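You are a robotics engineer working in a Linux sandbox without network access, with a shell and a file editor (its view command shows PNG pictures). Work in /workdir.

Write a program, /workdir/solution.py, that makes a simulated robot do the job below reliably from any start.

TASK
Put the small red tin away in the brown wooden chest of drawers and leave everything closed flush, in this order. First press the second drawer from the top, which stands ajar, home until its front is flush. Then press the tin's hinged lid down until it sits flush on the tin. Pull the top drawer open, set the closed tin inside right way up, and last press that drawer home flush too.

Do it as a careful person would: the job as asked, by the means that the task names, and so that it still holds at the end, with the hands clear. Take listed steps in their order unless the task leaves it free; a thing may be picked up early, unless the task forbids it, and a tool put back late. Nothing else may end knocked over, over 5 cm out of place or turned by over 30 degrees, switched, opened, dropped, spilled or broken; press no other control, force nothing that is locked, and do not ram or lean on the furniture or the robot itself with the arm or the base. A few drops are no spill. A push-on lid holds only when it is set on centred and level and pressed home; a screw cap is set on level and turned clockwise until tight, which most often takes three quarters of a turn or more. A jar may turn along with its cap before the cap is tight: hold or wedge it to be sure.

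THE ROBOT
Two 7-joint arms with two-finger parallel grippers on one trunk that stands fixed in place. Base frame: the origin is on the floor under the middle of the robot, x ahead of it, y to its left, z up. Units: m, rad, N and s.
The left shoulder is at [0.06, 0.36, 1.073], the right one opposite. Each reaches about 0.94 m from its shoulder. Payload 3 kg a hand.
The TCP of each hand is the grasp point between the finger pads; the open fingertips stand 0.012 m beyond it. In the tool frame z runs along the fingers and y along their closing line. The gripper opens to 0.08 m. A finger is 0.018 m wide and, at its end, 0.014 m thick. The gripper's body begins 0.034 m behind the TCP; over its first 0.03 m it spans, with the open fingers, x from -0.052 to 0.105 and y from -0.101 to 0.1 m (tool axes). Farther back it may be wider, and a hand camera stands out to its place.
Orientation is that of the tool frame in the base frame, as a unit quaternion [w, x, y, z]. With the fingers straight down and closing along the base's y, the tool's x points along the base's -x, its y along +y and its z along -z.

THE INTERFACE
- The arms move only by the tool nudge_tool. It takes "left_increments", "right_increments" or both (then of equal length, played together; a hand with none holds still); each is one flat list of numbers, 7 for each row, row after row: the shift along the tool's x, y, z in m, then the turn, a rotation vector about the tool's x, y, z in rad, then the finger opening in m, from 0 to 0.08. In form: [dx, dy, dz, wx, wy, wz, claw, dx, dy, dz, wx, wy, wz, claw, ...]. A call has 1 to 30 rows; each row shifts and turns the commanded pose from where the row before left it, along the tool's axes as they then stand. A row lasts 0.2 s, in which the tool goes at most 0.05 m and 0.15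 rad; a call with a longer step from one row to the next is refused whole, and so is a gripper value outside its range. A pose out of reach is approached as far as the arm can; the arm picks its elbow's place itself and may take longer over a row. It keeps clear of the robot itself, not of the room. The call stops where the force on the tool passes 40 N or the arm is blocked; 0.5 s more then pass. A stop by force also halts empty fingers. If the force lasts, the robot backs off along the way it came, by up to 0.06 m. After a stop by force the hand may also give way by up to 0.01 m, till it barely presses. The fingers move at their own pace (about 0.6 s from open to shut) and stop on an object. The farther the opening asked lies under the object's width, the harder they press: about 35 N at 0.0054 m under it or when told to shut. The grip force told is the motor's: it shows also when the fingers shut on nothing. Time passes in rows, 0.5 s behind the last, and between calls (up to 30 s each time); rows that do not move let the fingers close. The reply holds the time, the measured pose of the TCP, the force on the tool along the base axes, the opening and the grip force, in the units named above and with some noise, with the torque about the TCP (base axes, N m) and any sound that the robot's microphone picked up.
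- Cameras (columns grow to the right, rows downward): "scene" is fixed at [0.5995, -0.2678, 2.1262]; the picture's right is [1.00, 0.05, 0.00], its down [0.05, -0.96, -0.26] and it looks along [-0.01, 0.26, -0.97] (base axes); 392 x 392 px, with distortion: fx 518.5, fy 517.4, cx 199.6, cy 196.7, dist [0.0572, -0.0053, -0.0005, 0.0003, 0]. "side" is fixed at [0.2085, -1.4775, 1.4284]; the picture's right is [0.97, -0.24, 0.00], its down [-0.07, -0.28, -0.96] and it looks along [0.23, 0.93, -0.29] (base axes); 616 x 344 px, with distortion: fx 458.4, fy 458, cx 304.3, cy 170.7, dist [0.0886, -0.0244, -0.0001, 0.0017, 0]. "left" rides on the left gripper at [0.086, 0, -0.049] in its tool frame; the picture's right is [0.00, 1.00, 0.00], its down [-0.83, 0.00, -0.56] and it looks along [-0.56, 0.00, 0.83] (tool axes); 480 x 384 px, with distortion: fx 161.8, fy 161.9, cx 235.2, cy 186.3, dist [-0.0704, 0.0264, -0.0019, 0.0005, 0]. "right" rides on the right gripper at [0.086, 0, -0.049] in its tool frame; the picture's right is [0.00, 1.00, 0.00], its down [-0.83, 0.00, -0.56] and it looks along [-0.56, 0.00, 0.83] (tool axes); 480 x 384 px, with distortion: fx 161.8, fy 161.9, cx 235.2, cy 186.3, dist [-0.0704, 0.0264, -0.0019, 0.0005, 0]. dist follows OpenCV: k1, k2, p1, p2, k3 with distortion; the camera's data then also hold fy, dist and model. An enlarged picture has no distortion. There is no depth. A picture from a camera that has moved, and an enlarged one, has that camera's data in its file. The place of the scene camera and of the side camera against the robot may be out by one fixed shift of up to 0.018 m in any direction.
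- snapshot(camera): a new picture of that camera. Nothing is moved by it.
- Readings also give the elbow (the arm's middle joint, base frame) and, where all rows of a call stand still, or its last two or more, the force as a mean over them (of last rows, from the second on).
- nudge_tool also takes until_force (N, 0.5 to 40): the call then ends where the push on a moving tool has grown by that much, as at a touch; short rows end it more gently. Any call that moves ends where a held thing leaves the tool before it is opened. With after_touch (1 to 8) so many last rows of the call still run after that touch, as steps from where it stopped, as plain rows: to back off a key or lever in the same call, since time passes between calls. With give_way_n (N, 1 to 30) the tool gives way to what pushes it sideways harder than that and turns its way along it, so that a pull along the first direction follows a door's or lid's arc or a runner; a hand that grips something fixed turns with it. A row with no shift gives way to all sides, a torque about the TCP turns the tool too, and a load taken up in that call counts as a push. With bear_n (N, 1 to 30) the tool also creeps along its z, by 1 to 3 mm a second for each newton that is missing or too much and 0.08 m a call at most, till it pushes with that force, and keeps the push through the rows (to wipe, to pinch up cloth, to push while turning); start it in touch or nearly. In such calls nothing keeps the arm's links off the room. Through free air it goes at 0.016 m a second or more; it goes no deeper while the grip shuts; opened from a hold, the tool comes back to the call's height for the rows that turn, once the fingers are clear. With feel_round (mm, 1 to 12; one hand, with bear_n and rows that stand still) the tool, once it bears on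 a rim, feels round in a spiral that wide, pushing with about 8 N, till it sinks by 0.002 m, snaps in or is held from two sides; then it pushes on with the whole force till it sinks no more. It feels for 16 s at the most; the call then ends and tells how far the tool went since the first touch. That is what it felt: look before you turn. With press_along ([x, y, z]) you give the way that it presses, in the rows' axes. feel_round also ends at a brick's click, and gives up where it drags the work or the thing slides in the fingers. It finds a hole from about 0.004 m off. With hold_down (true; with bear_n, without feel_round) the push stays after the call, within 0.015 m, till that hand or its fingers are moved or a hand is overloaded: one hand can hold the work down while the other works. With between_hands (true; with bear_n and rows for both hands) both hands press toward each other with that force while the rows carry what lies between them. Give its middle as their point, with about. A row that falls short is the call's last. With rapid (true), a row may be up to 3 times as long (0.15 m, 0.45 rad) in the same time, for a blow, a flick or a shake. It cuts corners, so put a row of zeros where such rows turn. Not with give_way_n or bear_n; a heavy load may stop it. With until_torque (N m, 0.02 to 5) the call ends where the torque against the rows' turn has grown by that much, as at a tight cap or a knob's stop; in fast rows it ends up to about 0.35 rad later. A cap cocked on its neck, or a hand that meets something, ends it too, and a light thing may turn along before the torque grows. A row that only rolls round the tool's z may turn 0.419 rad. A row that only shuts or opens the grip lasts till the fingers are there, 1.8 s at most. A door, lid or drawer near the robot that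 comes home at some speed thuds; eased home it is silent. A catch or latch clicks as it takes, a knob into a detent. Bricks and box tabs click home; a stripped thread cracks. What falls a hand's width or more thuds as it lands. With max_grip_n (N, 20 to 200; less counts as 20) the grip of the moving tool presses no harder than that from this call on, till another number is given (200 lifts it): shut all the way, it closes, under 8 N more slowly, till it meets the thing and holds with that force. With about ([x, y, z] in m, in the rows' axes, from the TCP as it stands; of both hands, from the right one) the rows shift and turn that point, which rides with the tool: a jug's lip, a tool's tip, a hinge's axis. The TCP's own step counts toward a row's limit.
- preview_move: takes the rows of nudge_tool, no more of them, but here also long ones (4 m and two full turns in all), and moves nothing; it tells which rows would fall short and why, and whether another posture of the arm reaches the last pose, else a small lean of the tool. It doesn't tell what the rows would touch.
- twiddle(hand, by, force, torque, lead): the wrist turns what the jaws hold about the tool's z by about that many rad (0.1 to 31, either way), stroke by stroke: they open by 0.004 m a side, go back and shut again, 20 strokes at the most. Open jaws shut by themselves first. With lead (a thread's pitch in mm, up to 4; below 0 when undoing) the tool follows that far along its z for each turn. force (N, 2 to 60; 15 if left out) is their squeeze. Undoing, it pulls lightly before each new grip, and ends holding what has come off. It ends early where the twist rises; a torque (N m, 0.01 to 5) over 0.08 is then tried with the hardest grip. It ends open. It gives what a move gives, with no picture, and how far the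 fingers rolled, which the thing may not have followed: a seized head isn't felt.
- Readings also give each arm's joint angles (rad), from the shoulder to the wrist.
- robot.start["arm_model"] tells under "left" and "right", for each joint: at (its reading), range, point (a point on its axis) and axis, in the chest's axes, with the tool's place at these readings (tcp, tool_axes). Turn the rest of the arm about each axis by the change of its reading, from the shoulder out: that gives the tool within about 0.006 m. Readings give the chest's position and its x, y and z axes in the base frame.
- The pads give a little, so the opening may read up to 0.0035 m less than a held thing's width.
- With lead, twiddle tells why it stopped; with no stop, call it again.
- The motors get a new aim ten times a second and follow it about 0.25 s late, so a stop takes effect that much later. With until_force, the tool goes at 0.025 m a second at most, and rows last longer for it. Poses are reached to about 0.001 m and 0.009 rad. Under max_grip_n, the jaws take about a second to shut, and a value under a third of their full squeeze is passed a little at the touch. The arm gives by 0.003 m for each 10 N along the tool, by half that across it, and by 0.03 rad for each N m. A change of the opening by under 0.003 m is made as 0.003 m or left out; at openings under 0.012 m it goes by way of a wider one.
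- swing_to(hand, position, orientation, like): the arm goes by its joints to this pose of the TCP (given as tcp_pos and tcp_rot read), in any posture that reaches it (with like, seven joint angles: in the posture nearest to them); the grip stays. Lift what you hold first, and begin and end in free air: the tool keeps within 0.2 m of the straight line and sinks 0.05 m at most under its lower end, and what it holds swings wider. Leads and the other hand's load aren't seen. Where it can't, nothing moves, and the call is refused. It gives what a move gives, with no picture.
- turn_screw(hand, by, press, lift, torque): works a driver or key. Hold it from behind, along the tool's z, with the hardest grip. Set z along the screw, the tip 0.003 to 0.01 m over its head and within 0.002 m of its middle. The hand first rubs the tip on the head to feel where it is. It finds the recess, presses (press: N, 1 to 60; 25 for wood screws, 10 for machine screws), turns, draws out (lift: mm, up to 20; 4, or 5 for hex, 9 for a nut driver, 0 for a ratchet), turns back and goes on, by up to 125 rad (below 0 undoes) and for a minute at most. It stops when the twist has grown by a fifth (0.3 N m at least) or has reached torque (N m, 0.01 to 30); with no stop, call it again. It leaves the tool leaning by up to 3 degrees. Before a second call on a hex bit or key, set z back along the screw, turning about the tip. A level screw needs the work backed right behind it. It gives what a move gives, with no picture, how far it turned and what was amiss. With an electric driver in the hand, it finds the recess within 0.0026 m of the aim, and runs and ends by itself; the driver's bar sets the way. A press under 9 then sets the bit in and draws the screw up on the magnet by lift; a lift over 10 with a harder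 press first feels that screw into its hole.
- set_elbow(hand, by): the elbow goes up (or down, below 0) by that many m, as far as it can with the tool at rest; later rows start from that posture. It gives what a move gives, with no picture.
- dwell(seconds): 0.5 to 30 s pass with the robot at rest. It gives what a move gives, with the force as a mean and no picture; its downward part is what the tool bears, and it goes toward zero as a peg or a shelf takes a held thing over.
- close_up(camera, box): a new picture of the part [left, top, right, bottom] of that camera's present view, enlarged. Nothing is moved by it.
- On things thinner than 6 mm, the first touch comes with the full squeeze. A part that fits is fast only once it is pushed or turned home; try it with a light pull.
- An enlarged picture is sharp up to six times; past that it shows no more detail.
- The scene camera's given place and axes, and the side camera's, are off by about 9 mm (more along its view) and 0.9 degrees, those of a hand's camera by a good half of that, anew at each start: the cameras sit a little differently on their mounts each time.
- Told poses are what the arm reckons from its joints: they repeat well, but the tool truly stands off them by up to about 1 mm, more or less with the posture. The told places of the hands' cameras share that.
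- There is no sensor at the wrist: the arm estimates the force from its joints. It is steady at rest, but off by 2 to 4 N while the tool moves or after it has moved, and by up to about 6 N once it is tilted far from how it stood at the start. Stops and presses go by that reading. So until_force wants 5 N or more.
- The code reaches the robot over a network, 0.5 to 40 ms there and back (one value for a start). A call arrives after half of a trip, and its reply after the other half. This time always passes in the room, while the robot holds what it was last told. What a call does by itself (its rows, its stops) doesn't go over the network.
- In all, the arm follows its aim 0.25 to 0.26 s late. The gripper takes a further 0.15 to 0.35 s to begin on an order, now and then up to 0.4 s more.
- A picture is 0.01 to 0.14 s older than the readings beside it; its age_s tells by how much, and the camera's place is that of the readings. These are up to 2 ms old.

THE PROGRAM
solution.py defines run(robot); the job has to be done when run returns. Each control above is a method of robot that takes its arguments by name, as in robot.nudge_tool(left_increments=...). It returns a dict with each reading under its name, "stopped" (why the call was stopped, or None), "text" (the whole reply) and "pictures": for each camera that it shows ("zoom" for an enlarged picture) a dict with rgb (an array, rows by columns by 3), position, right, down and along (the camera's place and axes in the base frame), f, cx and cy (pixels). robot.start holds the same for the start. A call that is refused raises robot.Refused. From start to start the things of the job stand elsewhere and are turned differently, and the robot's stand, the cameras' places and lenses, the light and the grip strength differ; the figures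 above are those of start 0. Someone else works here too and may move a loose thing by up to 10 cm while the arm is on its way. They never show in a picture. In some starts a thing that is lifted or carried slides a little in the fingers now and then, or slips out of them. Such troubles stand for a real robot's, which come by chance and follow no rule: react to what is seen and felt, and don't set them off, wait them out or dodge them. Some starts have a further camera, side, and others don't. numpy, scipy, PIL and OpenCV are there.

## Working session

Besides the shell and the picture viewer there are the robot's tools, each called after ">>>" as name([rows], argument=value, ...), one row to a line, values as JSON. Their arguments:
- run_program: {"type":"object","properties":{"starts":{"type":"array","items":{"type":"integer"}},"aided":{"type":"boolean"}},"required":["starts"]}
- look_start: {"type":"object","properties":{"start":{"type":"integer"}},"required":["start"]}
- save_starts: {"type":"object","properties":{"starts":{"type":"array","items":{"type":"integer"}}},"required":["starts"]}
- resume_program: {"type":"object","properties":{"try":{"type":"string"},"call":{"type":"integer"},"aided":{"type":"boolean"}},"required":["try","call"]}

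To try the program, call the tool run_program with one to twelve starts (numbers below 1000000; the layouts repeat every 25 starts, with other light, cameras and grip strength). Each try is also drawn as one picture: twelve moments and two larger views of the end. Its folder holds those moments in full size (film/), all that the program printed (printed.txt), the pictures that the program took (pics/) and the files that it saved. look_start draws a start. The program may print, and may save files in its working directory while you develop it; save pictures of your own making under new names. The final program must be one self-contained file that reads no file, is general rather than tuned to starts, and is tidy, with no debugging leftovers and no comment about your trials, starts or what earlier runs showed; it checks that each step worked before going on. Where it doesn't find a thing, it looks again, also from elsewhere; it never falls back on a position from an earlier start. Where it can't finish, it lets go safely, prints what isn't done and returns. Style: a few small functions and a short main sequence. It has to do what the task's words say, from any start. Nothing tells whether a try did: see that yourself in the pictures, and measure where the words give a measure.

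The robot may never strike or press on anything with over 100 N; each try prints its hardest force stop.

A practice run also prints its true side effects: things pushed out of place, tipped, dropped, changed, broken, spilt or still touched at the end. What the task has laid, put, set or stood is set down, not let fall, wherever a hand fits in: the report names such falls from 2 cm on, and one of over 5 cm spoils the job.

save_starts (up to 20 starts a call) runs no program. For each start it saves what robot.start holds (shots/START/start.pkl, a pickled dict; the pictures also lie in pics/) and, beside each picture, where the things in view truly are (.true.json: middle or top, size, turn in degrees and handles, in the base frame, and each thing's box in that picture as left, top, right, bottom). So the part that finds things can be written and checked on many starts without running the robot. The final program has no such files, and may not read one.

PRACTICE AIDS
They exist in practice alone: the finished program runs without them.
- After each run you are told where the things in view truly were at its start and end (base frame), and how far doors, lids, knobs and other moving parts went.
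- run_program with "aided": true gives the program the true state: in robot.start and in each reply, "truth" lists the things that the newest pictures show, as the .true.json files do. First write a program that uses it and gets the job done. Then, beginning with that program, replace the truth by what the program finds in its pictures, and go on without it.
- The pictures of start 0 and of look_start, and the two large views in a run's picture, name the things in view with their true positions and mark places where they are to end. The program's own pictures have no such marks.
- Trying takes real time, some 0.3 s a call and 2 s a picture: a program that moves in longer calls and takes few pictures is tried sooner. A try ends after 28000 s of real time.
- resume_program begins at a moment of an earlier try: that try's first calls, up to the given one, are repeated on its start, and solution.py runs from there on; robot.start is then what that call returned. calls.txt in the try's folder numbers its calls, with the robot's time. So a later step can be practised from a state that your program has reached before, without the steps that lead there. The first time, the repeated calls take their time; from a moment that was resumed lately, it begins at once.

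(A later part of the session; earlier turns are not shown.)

```bash
cd /workdir && cat build.sh && wc -l src/*.py dbg.py && cat src/10_head.py src/20_see.py
```

```text
#!/bin/bash
# usage: build.sh final | dbg | truth
cd /workdir; cat src/*.py > solution.py
[ "$1" = dbg ] && { cat dbg.py; echo "USE_TRUTH=False"; } >> solution.py
[ "$1" = truth ] && { cat dbg.py; echo "USE_TRUTH=True"; } >> solution.py
python3 -m py_compile solution.py
   65 src/10_head.py
  160 src/20_see.py
   97 src/30_hand.py
  115 src/40_find.py
  225 src/50_steps.py
   55 dbg.py
  717 total
"""Put the red tin away in the top drawer of the chest and leave everything closed flush.

The right arm does the job. Its camera finds the chest, the knob and the tin; the drawers' fronts,
the lid and the drawer's floor are then found by touch.
"""
import itertools
from functools import partial

import cv2
import numpy as np
from scipy import ndimage
from scipy.optimize import minimize
from scipy.spatial.transform import Rotation

UP = np.array([0.0, 0.0, 1.0])

# Hues, in degrees.
RED, BROWN = (-25, 15), (8, 36)
BRASS_OVER_WOOD = np.array([5, 30])

# The chest, in its own frame: origin on the floor under the middle of its front, x into it.
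TOP_Z, TOP_FRONT, TOP_BACK, TOP_HALF = 0.98, -0.035, 0.415, 0.64
TOP_DRAWER_Z, SECOND_DRAWER_Z = 0.83, 0.63      # heights of the knobs
DRAWER_HALF, DRAWER_FLOOR_Z = 0.55, 0.754
KNOB_X, KNOB_Y, KNOB_RADIUS = -0.028, -0.43, 0.014
PULL = 0.265                                    # how far the top drawer is pulled out
SET_X = -0.11                                   # where the hand fits between that drawer's front and the top
FLUSH = 0.003                                   # how far a flush front may be felt to stand out

# The tin, in its own frame: origin under its middle, x along it, the hinge at +y.
TIN_HALF_X, TIN_HALF_Y, TIN_HEIGHT = 0.045, 0.03, 0.026
LID_THICK, TAB_HALF, TAB_OUT = 0.0025, 0.015, 0.007
GRASP_HEIGHT = 0.016
LID_UP = 0.35                                   # from this angle on the lid is folded over, not pressed

# The hand, in its tool frame.
OPEN, SHUT = 0.08, 0.0
PAD_SPAN, PAD_MIDDLE = 0.09, np.array([0.0, 0.0, 0.0026])   # the open pads as the camera sees them
FINGERTIPS = (-0.009, 0.009), (-0.014, 0.014), (0.012,)     # the end face of the shut fingers

# The arm.
DOWN = np.diag([-1.0, 1.0, -1.0])
DOWN_POSTURE = [0.0, -0.2, 0.0, 2.0, 0.0, 1.4, 0.0]
WRIST_TO_TCP, WRIST_REACH = (0.088, -0.207), 0.705          # (outward, up) with the fingers down
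UPRIGHT_REACH = 0.765                                       # for taking the tin with the fingers down
PARKED, READY = np.array([0.28, 0.0, 0.25]), np.array([0.44, 0.11, 0.15])   # from the shoulder
CLEAR_Z = TOP_Z + 0.19


class Failed(Exception):
    """A step that cannot be finished."""


def turn(axis, angle):
    return Rotation.from_euler(axis, angle).as_matrix()


def grid(*values):
    return np.array(list(itertools.product(*values)), float)


def at_height(point, z):
    return np.array([point[0], point[1], z])


# ---------------------------------------------------------------- seeing

def white_of(rgb):
    """The colour of the brighter greys in the lower third of a hand camera's picture, where its gripper is."""
    pixels = rgb[2 * len(rgb) // 3:].reshape(-1, 3).astype(np.float32)
    greys = pixels[(pixels.min(axis=1) > 0.65 * pixels.max(axis=1)) & (pixels.max(axis=1) < 252)]
    if len(greys) < 100:
        return np.float32(200)
    return np.median(greys[greys.sum(axis=1) >= np.median(greys.sum(axis=1))], axis=0)


class View:
    """A hand camera's picture, undistorted and white-balanced."""

    def __init__(self, picture, offset):
        self.lens = np.array([[picture["f"], 0, picture["cx"]], [0, picture["fy"], picture["cy"]], [0, 0, 1]])
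        self.axes = np.array([picture["right"], picture["down"], picture["along"]])
        self.position = np.array(picture["position"]) + offset
        self.rgb = cv2.undistort(picture["rgb"], self.lens, np.array(picture["dist"])) / white_of(picture["rgb"])
        hue, self.saturation, self.value = cv2.split(cv2.cvtColor(self.rgb, cv2.COLOR_RGB2HSV))
        self.hue = (hue + 180) % 360 - 180

    def project(self, points):
        seen = (points - self.position) @ self.axes.T @ self.lens.T
        return seen[..., :2] / np.maximum(seen[..., 2:], 0.02)

    def ray(self, pixel):
        return np.linalg.solve(self.lens, [*pixel, 1.0]) @ self.axes

    def on_level(self, pixel, z):
        ray = self.ray(pixel)
        return self.position + ray * (z - self.position[2]) / ray[2]

    def colour(self, low, high):
        """Per pixel: 1 for a hue between low and high, -1 for another hue, about 0 for grey or black."""
        inside = np.clip(np.minimum(self.hue - low, high - self.hue) / 4, -1, 1)
        vivid = np.clip((self.saturation - 0.25) / 0.15, 0, 1) * np.clip((self.value - 0.08) / 0.08, 0, 1)
        return vivid * inside - 0.2 * (1 - vivid)


def filled(colours):
    """The colour map with the holes in its patches closed."""
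    return np.where(ndimage.binary_erosion(ndimage.binary_fill_holes(colours > 0.3), iterations=2), 1.0, colours)


def blobs(mask, least):
    """Middle (column, row) and area of each patch of the mask, the largest first."""
    _, _, stats, middles = cv2.connectedComponentsWithStats(mask.astype(np.uint8))
    found = [(middle, area) for middle, area in zip(middles[1:], stats[1:, cv2.CC_STAT_AREA]) if area >= least]
    return sorted(found, key=lambda blob: -blob[1])


def pad_middle(view, pads):
    """Where the camera, placed as told, sees the middle between the open pads; None if they do not stand out."""
    smooth = cv2.GaussianBlur(view.rgb, (0, 0), 0.7)
    dark = (smooth.max(axis=2) < 0.4) & (smooth[..., 0] - smooth[..., 2] < 0.12)
    found = blobs(ndimage.binary_opening(dark, np.ones((3, 3))), 400)
    found = [[blob for blob in found if np.linalg.norm(blob[0] - pixel) < 45] for pixel in view.project(pads)]
    if any(len(near) != 1 for near in found) or abs(found[0][0][1] / found[1][0][1] - 1) > 0.2:
        return None
    a, b = (view.ray(near[0][0]) for near in found)
    return view.position + (a + b) / 2 * PAD_SPAN / np.linalg.norm(a - b)


def silhouette(view, parts):
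    """The parts as the view would show them: a patch of weights from 0 to 1, and its top left pixel.

    Each part is (corners of a convex solid, solid or a hole); later parts hide earlier ones.
    """
    outlines, size = [view.project(points) for points, _ in parts], np.array(view.hue.shape[::-1])
    low = np.clip(np.vstack(outlines).min(axis=0) - 2, 0, size - 1).astype(int)
    high = np.clip(np.vstack(outlines).max(axis=0) + 3, low + 1, size).astype(int)
    patch = np.zeros((high - low)[::-1], np.uint8)
    for outline, (_, solid) in zip(outlines, parts):
        hull = cv2.convexHull(np.round((outline - low) * 16).astype(np.int32))
        cv2.fillConvexPoly(patch, hull, 255 * solid, cv2.LINE_AA, 4)
    return patch / np.float32(255), low


def overlap(views, maps, parts):
    """Sum of the colour maps over the silhouette of the parts, and the silhouette's area."""
    total = area = 0.0
    for view, colours in zip(views, maps):
        patch, (left, top) = silhouette(view, parts)
        total += np.sum(patch * colours[top:top + patch.shape[0], left:left + patch.shape[1]])
        area += patch.sum()
    return total, area


def fit(views, maps, model, guesses, steps):
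    """The model's parameters that best cover the views' colour maps, with that overlap and the outline's area."""
    def cost(state):
        return -overlap(views, maps, model(state))[0]

    def improve(state, scale, effort):
        simplex = np.vstack([state, state + np.diag(steps) * scale])
        return minimize(cost, state, method="Nelder-Mead", options={"initial_simplex": simplex, "maxfev": effort}).x

    states = [np.array(guess, float) for guess in guesses]
    for keep, scale, effort in ((24, 1.0, 60), (6, -1.0, 120), (2, 0.5, 150), (1, -0.2, 150)):
        states = [improve(state, scale, effort) for state in sorted(states, key=cost)[:keep]]
    return states[0], *overlap(views, maps, model(states[0]))


class Frame:
    """An upright frame: a point and a turn about the vertical."""

    def __init__(self, x, y, z, yaw):
        self.origin, self.yaw = np.array([x, y, z]), yaw
        self.axes = np.array([[np.cos(yaw), -np.sin(yaw), 0], [np.sin(yaw), np.cos(yaw), 0], [0, 0, 1]])

    def at(self, points):
        return self.origin + np.asarray(points) @ self.axes.T

    def local(self, points):
        return (points - self.origin) @ self.axes


def chest_parts(state):
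    x, y, yaw, ajar = state
    chest, z = Frame(x, y, 0, yaw), SECOND_DRAWER_Z
    parts = [(grid((0, TOP_BACK), (-0.6, 0.6), (0.02, TOP_Z - 0.03)), True),
             (grid((-ajar, 0), (-DRAWER_HALF, DRAWER_HALF), (z - 0.1, z + 0.09)), True),
             (grid((min(0.02 - ajar, 0), 0), (-0.52, 0.52), (z + 0.09,)), False),
             (grid((TOP_FRONT, TOP_BACK), (-TOP_HALF, TOP_HALF), (TOP_Z - 0.03, TOP_Z)), True)]
    return [(chest.at(points), solid) for points, solid in parts]


def on_lid(points, angle):
    """Points given as (along the hinge, out from it, above the lid's underside), in the tin's frame."""
    c, s = np.cos(angle), np.sin(angle)
    return np.asarray(points) @ np.array([[1, 0, 0], [0, -c, s], [0, s, c]]) + (0, TIN_HALF_Y, TIN_HEIGHT)


def tin_parts(state, z):
    x, y, yaw, lid = state
    tin, lid, width = Frame(x, y, z, yaw), np.clip(lid, 0, 1.8), 2 * TIN_HALF_Y
    parts = [grid((-TIN_HALF_X, TIN_HALF_X), (-TIN_HALF_Y, TIN_HALF_Y), (0, TIN_HEIGHT)),
             on_lid(grid((-TIN_HALF_X, TIN_HALF_X), (0, width), (0, LID_THICK)), lid),
             on_lid(grid((-TAB_HALF, TAB_HALF), (width, width + TAB_OUT), (0, LID_THICK)), lid)]
    return [(tin.at(points), True) for points in parts]


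class Tin(Frame):
    """The tin as a view shows it."""

    def __init__(self, view, z, x, y, yaw, lid):
        super().__init__(x, y, z, yaw)
        self.lid, self.in_drawer = max(lid, 0.0), z < TOP_Z
        self.heading = (yaw + np.pi / 2) % np.pi - np.pi / 2    # of a hand across it, its camera on the near side
        label = view.project(self.at(grid(np.linspace(-0.02, 0.02, 21), np.linspace(-0.006, 0.006, 7), (TIN_HEIGHT,))))
        self.lettered = np.mean(ndimage.map_coordinates(view.saturation, label.T[::-1], order=1, cval=1) < 0.45) > 0.08


def hand_fits(chest, tin):
    """Whether the hand has room to get at a tin that lies in the open drawer."""
    x, y, _ = chest.local(tin.origin)
    return abs(x - SET_X) < 0.02 and abs(y) < 0.25 and abs(tin.heading - chest.yaw) < 0.3
```

```bash
cd /workdir && cat src/30_hand.py src/40_find.py
```

```text
# ---------------------------------------------------------------- moving

class Hand:
    """One arm with its gripper and camera, moved by poses in the base frame."""

    def __init__(self, robot, side):
        self.robot, self.side = robot, side
        self.shoulder = np.array(robot.start["arm_model"][side]["point"][1]) + robot.start["chest position"]
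        self.claw, self.clicks, self.camera_offset = OPEN, 0, np.zeros(3)
        self.read(robot.start)

    def read(self, reply):
        w, x, y, z = reply[self.side + "_tcp_rot"]
        self.rot = Rotation.from_quat([x, y, z, w]).as_matrix()
        self.pos = np.array(reply[self.side + "_tcp_pos"])
        self.force = np.array(reply[self.side + "_force"])
        self.opening = reply[self.side + "_opening"]
        self.stopped = reply["stopped"]
        self.clicks += "click" in reply["text"]

    def send(self, rows, **options):
        for first in range(0, len(rows), 30):
            flat = [float(value) for row in rows[first:first + 30] for value in row]
            self.read(self.robot.nudge_tool(**{self.side + "_increments": flat}, **options))
            if self.stopped:
                return

    def follow(self, points, rot=None, step=0.04, **options):
        """Go through the points in straight lines, reaching the orientation rot at the first."""
        here, axes, rows = self.pos, self.rot, []
        twist = Rotation.from_matrix(axes.T @ (axes if rot is None else rot)).as_rotvec()
        for point in points:
            count = int(max(np.linalg.norm(point - here) / step, np.linalg.norm(twist) / 0.12)) + 1
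            for _ in range(count):
                rows.append([*(point - here) @ axes / count, *twist / count, self.claw])
                axes = axes @ Rotation.from_rotvec(twist / count).as_matrix()
            here, twist = point, np.zeros(3)
        self.send(rows, **options)

    def move(self, pos, rot=None):
        """Go straight to a pose through free air, and make sure of being there."""
        rot = self.rot if rot is None else rot
        for slack in (0.002, 0.002, 0.006):
            self.follow([pos], rot)
            if self.stopped:
                raise Failed(f"the {self.side} arm was stopped on its way: {self.stopped}")
            if np.linalg.norm(self.pos - pos) < slack and np.linalg.norm(self.rot - rot) < 15 * slack:
                return
        raise Failed(f"the {self.side} arm does not reach {np.round(pos, 3)}")

    def feel(self, pos):
        """Go slowly toward pos until something is touched; tell whether it was."""
        self.follow([pos], step=0.004, until_force=6)
        return bool(self.stopped)

    def swing(self, pos, rot=DOWN, posture=DOWN_POSTURE):
        """Rise over everything at hand on the chest, then go to a pose in the given posture of the arm."""
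        if self.pos[2] < CLEAR_Z - 0.01:
            near = self.shoulder + (self.pos - self.shoulder) * min(1.0, 0.68 / self.distance(self.pos))
            self.move(at_height(near, CLEAR_Z))
        x, y, z, w = Rotation.from_matrix(rot).as_quat().tolist()
        self.read(self.robot.swing_to(hand=self.side, position=pos.tolist(), orientation=[w, x, y, z], like=posture))
        if self.stopped:
            raise Failed(f"the {self.side} arm was stopped in a swing: {self.stopped}")

    def grip(self, opening):
        if opening != self.claw:
            self.claw = opening
            self.send([[0, 0, 0, 0, 0, 0, opening]] * 2)

    def holds_tin(self):
        return self.claw == SHUT and abs(self.opening - 2 * TIN_HALF_Y) < 0.012

    def look(self):
        return View(self.robot.snapshot(camera=self.side)["pictures"][self.side], self.rot @ self.camera_offset)

    def distance(self, pos):
        return np.linalg.norm((pos - self.shoulder)[:2])

    def downward(self, pos, yaw):
        """Fingers down and turned by yaw, leaning out from the shoulder no more than it takes to reach pos."""
        dx, dy, dz = pos - self.shoulder
        for lean in np.radians(np.arange(0, 41, 2)):
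            wrist = complex(np.hypot(dx, dy), dz) - complex(*WRIST_TO_TCP) * np.exp(1j * lean)
            if abs(wrist) < WRIST_REACH:
                break
        bearing = np.arctan2(dy, dx)
        return turn("z", bearing) @ turn("y", -lean) @ turn("z", yaw - bearing) @ DOWN


def swing_before(hand, chest, spot, side, roll, lean):
    """Swing over a spot before the chest, fingers toward its front, the wrist to their right (1) or left (-1)."""
    rot = chest.axes @ turn("x", side * np.radians(roll)) @ turn("y", -np.radians(lean)) @ DOWN
    hand.swing(at_height(spot, CLEAR_Z), rot, [0.0, 0.3, -0.8 * side, 2.3, 1.8 * side, 1.7, -0.7 * side])
    hand.move(spot, rot)


# ---------------------------------------------------------------- finding things

def calibrate(hand):
    """Find how far the hand's camera sits off its told place, from where it sees the open pads."""
    for aside, lean in ((0.0, 0.0), (0.0, 0.3), (0.15, 0.3), (-0.15, 0.0), (0.0, -0.3)):
        hand.move(np.array([0.42, hand.shoulder[1] / 2 + aside, 1.32]), turn("y", -lean) @ DOWN)
        seen = pad_middle(hand.look(), hand.pos + np.outer((-0.5, 0.5), hand.rot[:, 1]) * PAD_SPAN)
        if seen is not None:
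            hand.camera_offset = PAD_MIDDLE - (seen - hand.pos) @ hand.rot
            return
    raise Failed(f"the {hand.side} camera does not show its fingers")


def find_chest(hand):
    """The chest's frame, and how far its second drawer stands out."""
    guesses, views = grid(np.arange(0.5, 0.91, 0.05), np.arange(-0.4, 0.41, 0.1), (0,), (0.08,)), []
    for spot in ((0.42, -0.18, 1.32), (0.30, -0.45, 1.30), (0.35, 0.0, 1.25), (0.30, -0.25, 1.40)):
        hand.move(np.array(spot), DOWN)
        views.append(hand.look())
        if len(views) >= 2:
            maps = [view.colour(*BROWN) for view in views]
            (x, y, yaw, ajar), covered, outline = fit(views, maps, chest_parts, guesses, (0.03, 0.05, 0.05, 0.03))
            if covered > 0.4 * outline:
                return Frame(x, y, 0, yaw), ajar
    raise Failed("the chest was not found")


def knob_in(view, chest):
    """The middle of the top drawer's right knob: a disc of its size, yellower than the wood around it."""
    expected, inward = chest.at((KNOB_X, KNOB_Y, TOP_DRAWER_Z)), chest.axes[:, 0]
    disc = KNOB_RADIUS * np.array([(0, np.cos(a), np.sin(a)) for a in np.arange(24) * np.pi / 12]) @ chest.axes.T
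    around, (left, top) = silhouette(view, [(expected + 4 * disc, True)])
    wood = np.median(view.hue[top:top + around.shape[0], left:left + around.shape[1]])
    brass = cv2.GaussianBlur(view.colour(*wood + BRASS_OVER_WOOD).astype(np.float32), (0, 0), 1.0)
    for pixel, area in blobs(brass > 0, 50):
        ray = view.ray(pixel)
        middle = view.position + ray * ((expected - view.position) @ inward) / (ray @ inward)
        _, dy, dz = np.abs((middle - expected) @ chest.axes)
        if dy < 0.08 and dz < 0.015 and 0.55 < area / silhouette(view, [(middle + disc, True)])[0].sum() < 1.5:
            return middle
    return None


def find_knob(hand, chest):
    """Look at the top drawer's right knob, and move the chest's frame sideways to fit it."""
    for aside, back in ((0.0, 0.07), (0.04, 0.09), (-0.03, 0.09), (0.0, 0.12)):
        hand.move(chest.at((KNOB_X - back, KNOB_Y + aside, TOP_DRAWER_Z)))
        knob = knob_in(hand.look(), chest)
        if knob is not None:
            chest.origin += chest.axes[:, 1] * (chest.local(knob)[1] - KNOB_Y)
            return
    raise Failed("the top drawer's knob was not found")


def level_under(view, chest, pixel):
    """The height at which a tin seen at the pixel stands: on the chest's top, in the open drawer, or None."""
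    for z, front, back in ((TOP_Z, TOP_FRONT, TOP_BACK + 0.1), (DRAWER_FLOOR_Z, -PULL, 0.1)):
        x, y, _ = chest.local(view.on_level(pixel, z + TIN_HEIGHT))
        if view.position[2] > z + 0.05 and front < x < back and abs(y) < TOP_HALF:
            return z
    return None


def tin_guess(view, pixel, z, yaw, lid):
    """The state of a tin with that turn and lid angle whose silhouette is centred on the pixel."""
    state = np.array([*view.on_level(pixel, z + TIN_HEIGHT)[:2], yaw, lid])
    for _ in range(2):
        patch, low = silhouette(view, tin_parts(state, z))
        if patch.any():
            middle = low + ndimage.center_of_mass(patch)[::-1]
            state[:2] += (view.on_level(pixel, z + TIN_HEIGHT) - view.on_level(middle, z + TIN_HEIGHT))[:2]
    return state


def tin_in(view, chest):
    """The tin as the view shows it: the red patch that its silhouette fits best, or None."""
    red, best, tin = filled(view.colour(*RED)), 0.65, None
    for pixel, area in blobs(red > 0.3, 100)[:4]:
        z = level_under(view, chest, pixel)
        if z is None or best > 0.8:
            continue
        guesses = [tin_guess(view, pixel, z, *pose) for pose in grid(np.arange(24) * np.pi / 12, (0.05, 0.5, 1, 1.3, 1.6))]
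        state, covered, outline = fit([view], [red], partial(tin_parts, z=z), guesses, (0.006, 0.006, 0.15, 0.15))
        if covered > best * max(area, outline):
            best, tin = covered / max(area, outline), Tin(view, z, *state)
    return tin


def search_tin(hand, chest):
    """Look for the tin from several places over the chest's front."""
    hand.grip(OPEN)
    for aside, lean in ((-0.2, 0.3), (0.0, 0.0), (0.05, 0.3), (-0.45, 0.3), (-0.3, 0.0)):
        spot = chest.at((-0.08, aside, TOP_Z + 0.24))
        spot[1] = np.clip(spot[1], hand.shoulder[1] - 0.35, hand.shoulder[1] + 0.35)
        hand.move(spot, turn("y", -lean) @ DOWN)
        tin = tin_in(hand.look(), chest)
        if tin:
            return tin
    raise Failed("the tin was not found")


def hover(hand, chest, tin):
    """Go over the tin and look, until it is seen where it was expected."""
    for _ in range(6):
        if tin.in_drawer and not hand_fits(chest, tin):
            raise Failed("the tin lies in the drawer where the hand does not fit")
        spot = tin.at((0, 0, 0.13))
        hand.move(spot, hand.downward(spot, tin.heading))
        seen = tin_in(hand.look(), chest)
        if seen and np.linalg.norm(seen.origin - tin.origin) < 0.025 and abs(np.sin(seen.yaw - tin.yaw)) < 0.35:
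            return seen
        tin = seen or search_tin(hand, chest)
    raise Failed("the tin was not seen clearly")
```

```bash
cd /workdir && cat src/50_steps.py; cat dbg.py; cat summ.py; cat show.sh
```

```text
# ---------------------------------------------------------------- the drawers

def standing_out(hand, chest):
    """How far a front stands out of the chest if the fingertips touch it."""
    return -np.max(chest.local(hand.pos + grid(*FINGERTIPS) @ hand.rot.T)[:, 0])


def touch_front(hand, chest):
    """Go toward the chest until the fingertips touch a drawer's front; tell how far that stands out."""
    if not hand.feel(chest.at((0.03, *chest.local(hand.pos)[1:]))):
        raise Failed("no drawer front was felt")
    return standing_out(hand, chest)


def face_front(hand, chest, out):
    """Bring the shut fingers before the top drawer, clear of the knobs and of a drawer that stands out that far."""
    handy = hand.shoulder[1] + 0.21 - chest.origin[1]
    hand.grip(SHUT)
    swing_before(hand, chest, chest.at((-out - 0.06, np.clip(handy, KNOB_Y + 0.08, 0.25), TOP_DRAWER_Z)), -1, 70, 55)


def gauge_front(hand, chest):
    """Touch the shut top drawer and move the chest's frame to it: that is where a flush front stands."""
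    start = hand.pos
    hand.move(chest.at((-0.06, *chest.local(start)[1:])))
    chest.origin -= chest.axes[:, 0] * touch_front(hand, chest)
    hand.move(start)


def press_drawer(hand, chest, z):
    """Press the drawer at the height z in, ever more slowly, until it is flush and goes no farther."""
    hand.move(at_height(hand.pos, z))
    inward, resting_force, stops, home = chest.axes[:, 0], hand.force, 0, False
    touch_front(hand, chest)
    for _ in range(60):
        out, load = standing_out(hand, chest), hand.force - resting_force
        step = np.clip(out - 0.006, 0.002, 0.025)
        give_way = np.clip((load - inward * (load @ inward)) * 0.00015, -0.002, 0.002)
        hand.follow([hand.pos + inward * step + give_way], step=max(step / 3, 0.0007))
        stops += bool(hand.stopped)
        home = standing_out(hand, chest) < FLUSH and (out - standing_out(hand, chest) < 0.0005 or hand.stopped)
        if home or stops == 3:
            break
    hand.move(hand.pos - inward * 0.1)
    if not home:
        raise Failed("the drawer does not go home")


def open_drawer(hand, chest):
    """Pull the top drawer open, with the fingertips behind the head of its right knob; tell how far it stands out."""
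    spot, outward = chest.at((KNOB_X - 0.09, KNOB_Y, TOP_DRAWER_Z)), -chest.axes[:, 0]
    side = 1 if spot[1] < hand.shoulder[1] + 0.03 else -1
    hand.grip(OPEN)
    swing_before(hand, chest, spot, side, 90, 45)
    find_knob(hand, chest)
    tips = chest.local(hand.pos)[0] + standing_out(hand, chest)
    stem, rot = chest.at((tips - 0.001, KNOB_Y - side * 0.013, TOP_DRAWER_Z)), hand.rot
    hand.move(stem + outward * 0.03)
    for _ in range(5):
        out = touch_front(hand, chest)
        if out > PULL - 0.025:
            hand.move(hand.pos + outward * 0.04)
            return out
        hand.move(stem + outward * out)
        hand.grip(SHUT)
        hand.follow([hand.pos + outward * (PULL - out)], step=0.008)
        hand.grip(OPEN)
        hand.move(stem + outward * (standing_out(hand, chest) + 0.015), rot)
    raise Failed("the top drawer does not come open")


# ---------------------------------------------------------------- the tin

def fingertip_on_lid(tin, rot, out, angle):
    """The TCP's place when the front edge of the shut fingertips lies on the lid, that far out from the hinge."""
    tips = grid(*FINGERTIPS) @ rot.T @ tin.axes
    edge = tips[np.argsort(tips[:, 1])[:2]].mean(axis=0)
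    normal = np.array([0, np.sin(angle), np.cos(angle)])
    return tin.at(on_lid((0, out, LID_THICK), angle) - edge - normal * np.min((tips - edge) @ normal))


def fold_lid(hand, tin):
    """Push the lid over from behind, along its arc, until it is nearly shut."""
    rot = hand.downward(max(tin.at(grid((0,), (-0.01, 0.06), (0.11,))), key=hand.distance), tin.heading)
    angles = np.linspace(tin.lid + 0.25, 0.12, 14)
    path = [fingertip_on_lid(tin, rot, np.interp(a, (0.7, 1.5), (0.053, 0.06)), a) for a in angles]
    hand.move(at_height(path[0], max(tin.origin[2] + 0.12, path[0][2])), rot)
    if not hand.feel(path[0]):
        hand.follow(path[1:], step=0.005)
    hand.follow([hand.pos + UP * 0.03])


def press_lid(hand, tin):
    """Press on the lid's front until its catch clicks or it goes no lower; tell whether it is down."""
    rot = hand.downward(tin.at((0, -0.025, 0.08)), tin.heading)
    shut, clicks = fingertip_on_lid(tin, rot, 0.055, 0.0), hand.clicks
    hand.move(shut + UP * 0.03, rot)
    resting_force, firm = hand.force, False
    hand.feel(shut - UP * 0.005)
    for _ in range(15):
        if hand.clicks > clicks or firm or hand.pos[2] < shut[2] - 0.004:
            break
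        hand.follow([hand.pos - UP * 0.002], step=0.0007)
        firm = hand.force[2] - resting_force[2] > 32 or hand.stopped
    down = hand.clicks > clicks or (firm and abs(hand.pos[2] - shut[2]) < 0.002)
    hand.move(shut + UP * 0.03)
    return down


def close_tin(hand, chest, tin):
    """Shut the lid, and look once more to see that it was pressed where it lies and has stayed down."""
    pressed_at = None
    for _ in range(9):
        tin = hover(hand, chest, tin)
        if tin.lid < LID_UP and pressed_at is not None and np.linalg.norm(pressed_at - tin.origin) < 0.012:
            return tin
        hand.grip(SHUT)
        pressed_at = None
        if tin.lid >= LID_UP:
            fold_lid(hand, tin)
        elif press_lid(hand, tin):
            pressed_at = tin.origin
    raise Failed("the lid does not stay shut")


def draw_nearer(hand, tin):
    """Slide the shut tin toward the shoulder under a fingertip."""
    above = tin.at((0, 0, TIN_HEIGHT + 0.035))
    shift = (hand.shoulder - above) * (1, 1, 0) * (1 - (UPRIGHT_REACH - 0.02) / hand.distance(above))
    hand.grip(SHUT)
    hand.move(above, hand.downward(above, tin.heading))
    if hand.feel(above - UP * 0.03):
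        hand.follow([hand.pos - UP * 0.003, hand.pos - UP * 0.003 + shift], step=0.006)
        tin.origin += shift
    hand.move(hand.pos + UP * 0.03)


def take_tin(hand, chest, tin):
    """Take the shut tin by its long walls; give the way from its middle to its tab, in the tool's axes."""
    for _ in range(7):
        hand.grip(OPEN)
        tin = hover(hand, chest, tin)
        if tin.lid >= LID_UP:
            tin = close_tin(hand, chest, tin)
        elif hand.distance(tin.origin) > UPRIGHT_REACH:
            draw_nearer(hand, tin)
        else:
            hand.move(tin.at((0, -TAB_OUT / 2, GRASP_HEIGHT + 0.04)), turn("z", tin.heading) @ DOWN)
            if not hand.feel(tin.at((0, -TAB_OUT / 2, GRASP_HEIGHT))):
                hand.grip(SHUT)
                if hand.holds_tin():
                    return -tin.axes[:, 1] @ hand.rot
                hand.grip(OPEN)
            hand.move(hand.pos + UP * 0.05)
    raise Failed("the tin could not be picked up")


def set_down(hand, chest, tab):
    """Carry the tin low over the top, lower it until it stands in the drawer, and let go; False if it slips out."""
    spot, low = chest.at((SET_X, 0, DRAWER_FLOOR_Z)), hand.pos[2] + 0.02
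    legs = ((at_height(hand.pos, low), hand.rot, 0.01), (at_height(spot, low), chest.axes @ DOWN, 0.025),
            (spot + UP * (GRASP_HEIGHT + 0.04), chest.axes @ DOWN, 0.025))
    for point, rot, step in legs:
        if hand.holds_tin():
            hand.follow([point], rot, step)
        if hand.holds_tin() and np.linalg.norm(hand.pos - point) > 0.01:
            raise Failed("the way into the drawer is blocked")
    stands = hand.holds_tin() and hand.feel(spot) and hand.holds_tin()
    hand.grip(OPEN)
    hand.follow([hand.pos + hand.rot @ tab * TAB_OUT / 2])
    hand.move(at_height(hand.pos, max(TOP_Z, hand.pos[2]) + 0.06))
    return stands


def put_away(hand, chest, tin):
    """Set the tin in the open drawer and see that it stands there shut; start over wherever it slips out."""
    hand.swing(hand.shoulder + READY)
    for _ in range(5):
        stands = set_down(hand, chest, take_tin(hand, chest, tin))
        tin = tin_in(hand.look(), chest) or search_tin(hand, chest)
        if tin.in_drawer and tin.lid < LID_UP:
            if not stands and not tin.lettered:
                raise Failed("the tin slipped and does not lie right way up")
            if stands or not hand_fits(chest, tin):
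                return
        tin = close_tin(hand, chest, tin)
    raise Failed("the tin keeps slipping out of the fingers")


# ---------------------------------------------------------------- the job

def let_go(hand):
    """Stand the tin on what is under it if it is held, open the fingers and draw them back."""
    if hand.holds_tin():
        hand.feel(at_height(hand.pos, DRAWER_FLOOR_Z))
    hand.grip(OPEN)
    hand.follow([hand.pos - hand.rot[:, 2] * 0.08], step=0.004, until_force=10)


def run(robot):
    left, right = Hand(robot, "left"), Hand(robot, "right")
    undone = ["press the second drawer home", "shut the tin", "open the top drawer", "set the tin inside",
              "press the top drawer home"]
    try:
        left.move(left.shoulder + PARKED)
        calibrate(right)
        chest, ajar = find_chest(right)
        face_front(right, chest, ajar)
        gauge_front(right, chest)
        press_drawer(right, chest, SECOND_DRAWER_Z + 0.03)
        undone.pop(0)
        right.swing(right.shoulder + READY)
        tin = close_tin(right, chest, search_tin(right, chest))
        undone.pop(0)
        out = open_drawer(right, chest)
        undone.pop(0)
        put_away(right, chest, tin)
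        undone.pop(0)
        face_front(right, chest, out)
        press_drawer(right, chest, TOP_DRAWER_Z)
        undone.pop(0)
        right.swing(right.shoulder + PARKED)
    except (Failed, robot.Refused) as trouble:
        let_go(right)
        print(f"Stopped: {trouble}. Not done: {'; '.join(undone) or 'park the arm'}.")


# ======== development layer ========
import pickle as _pk, inspect as _ins, traceback as _tb
np.set_printoptions(precision=3, suppress=True, linewidth=200)
_LOG=[]; _T={}
def _who():
    return '/'.join([f.function for f in _ins.stack()[2:9] if f.function not in ('send','follow','run','_run','call','<module>','wrapped','<lambda>') and f.filename==_ins.stack()[0].filename][::-1])
def _tin():
    t=_T.get('key tin')
    if not t: return ''
    k=(tuple(t['centre']),t['yaw'],t.get('tilt'),_T.get('key tin lid',{}).get('now'))
    if _T.get('_last')==k: return ''
    _T['_last']=k; return 'TIN %s'%(k,)
class _Robot:
    def __init__(s,r): s._r=r; s.start=r.start; s.Refused=r.Refused; s.n=0
    def __getattr__(s,name):
        f=getattr(s._r,name)
        def call(**kw):
            r=f(**kw); s.n+=1; w=_who()
            for t in r.get('truth',[]) or []:
                if 'centre' in t: _T[t['name']]=t
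            if name in('snapshot','close_up'):
                _LOG.append(dict(who=w,n=s.n,reply={k:v for k,v in r.items() if k!='text'},truth=dict(_T),offsets={h.side:h.camera_offset for h in _HANDS}))
            elif name!='preview_move':
                side=kw.get('hand') or ('left' if 'left_increments' in kw else 'right')
                ex=[l[:110] for l in r['text'].split('\n') if not l.startswith(('left_','right_','chest','t:','right joints','left joints'))]
                print(f"#{s.n} t{r['t']} {w} {side[0]} p",np.array(r[side+'_tcp_pos']),'F',r[side+'_force'],'o',r[side+'_opening'],'q',' '.join('%.1f'%v for v in r[side+'_joint angles']),*ex,_tin())
            return r
        return call
_HANDS=[]
_hi=Hand.__init__
def _hinit(s,*a): _hi(s,*a); _HANDS.append(s)
Hand.__init__=_hinit
_fit=fit
def fit(views,maps,model,guesses,steps):
    st,c,o=_fit(views,maps,model,guesses,steps); q=c/max(o,1); e=None; w=_who()
    if _T:
        if 'find_chest' in w:
            k=_T['chest top drawer']['centre']; e=st-np.array([k[0]-0.144,k[1],0,_T['chest second drawer']['now']])
        elif 'key tin' in _T and len(st)==4:
            t=_T['key tin']; e=st-np.array([*t['centre'][:2],np.radians(t['yaw']),np.radians(_T['key tin lid']['now'])]); e[2]=(e[2]+np.pi)%(2*np.pi)-np.pi
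    print('FIT',w,st,'Q%.2f'%q,'err',e)
    return st,c,o
_knob_in=knob_in
def knob_in(view,chest):
    m=_knob_in(view,chest); print('FIT knob',m,'err',m-np.array(_T['chest top drawer']['handles'][1]) if _T and m is not None else None); return m
_run=run
def run(robot):
    for t in robot.start.get('truth',[]) or []:
        if 'centre' in t: _T[t['name']]=t
    try: _run(_Robot(robot))
    except Exception: print('EXC',_tb.format_exc()[-900:])
    finally:
        _pk.dump(_LOG,open('log.pkl','wb')); print(' \n'*1500)
import sys,re,glob,numpy as np
for d in sorted(sum([glob.glob('runs/'+p+'*') for p in sys.argv[1:]],[])):
    L=[l for l in open(d+'/printed.txt') if l.strip()]; R=[]
    for l in L:
        m=re.match(r'#(\d+) t(\S+) (\S+) (\w) p \[(.*?)\] F \[(.*?)\] o (\S+)',l)
        if m: R.append((int(m[1]),m[3],np.array(m[5].split(),float),np.array(m[6].split(','),float),float(m[7]),l))
    f=lambda w,z:max([abs(r[3][0]) for r in R if r[1].endswith(w) and abs(r[2][2]-z)<0.02 and 'limit' not in r[5]][1:-2] or [0])
    lid=max([r[3][2] for r in R if r[1].endswith('press_lid')] or [0])
    ev=[]; last=None
    for r in R:
        m=re.search(r'TIN \(\((.*?)\), (\S+), (\S+), (\S+)\)',r[5])
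        if m:
            p=np.array(m[1].split(','),float)
            if last is not None and np.linalg.norm(p-last)>0.015 and not re.search('set_down|draw_nearer|press_drawer|take_tin$|carry',r[1]): ev.append('MOVED#%d %s'%(r[0],(p-last).round(3)))
            if float(m[3])>3: ev.append('tilt#%d %s'%(r[0],m[3]))
            last=p
        if 'held' in r[5]: ev.append('held#%d'%r[0])
        if 'limit' in r[5]: ev.append('40N#%d %s'%(r[0],r[1].split('/')[-1]))
        if 'out of reach' in r[5]: ev.append('reach#%d %s'%(r[0],r[1].split('/')[-2:]))
    sd=[r[2][2] for r in R if r[1].endswith('set_down/feel')]
    print(d[5:],'d2 %.0f pull %.0f d1 %.0f lid %.0f'%(f('slide',0.66),max([r[3][0] for r in R if r[1]=='open_drawer'] or [0]),f('slide',0.83),lid),'clicks',sum('click' in l for l in L),'looks',sum('hover' in l and 'FIT' in l for l in L),'z',sd,*ev,*[l.strip()[:100] for l in L if 'Failed:' in l or 'Error' in l or 'Not done' in l])
#!/bin/bash
# show.sh RUN [grep pattern]
grep -v '^ *$' /workdir/runs/$1/printed.txt | sed -E 's/stops so far: [0-9]+, the hardest at [0-9]+ N//; s/stopped in row [0-9]+ \((right|left) hand\): the force on the tool changed.*/TOUCH/; s/ q [-0-9. ]+/ /' | grep -E "${2:-.}" | cut -c1-${3:-150}
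```

```bash
cd /workdir && ./build.sh dbg && ls runs | tail -3
```

```text
014_start17
014_start18
014_start9
```

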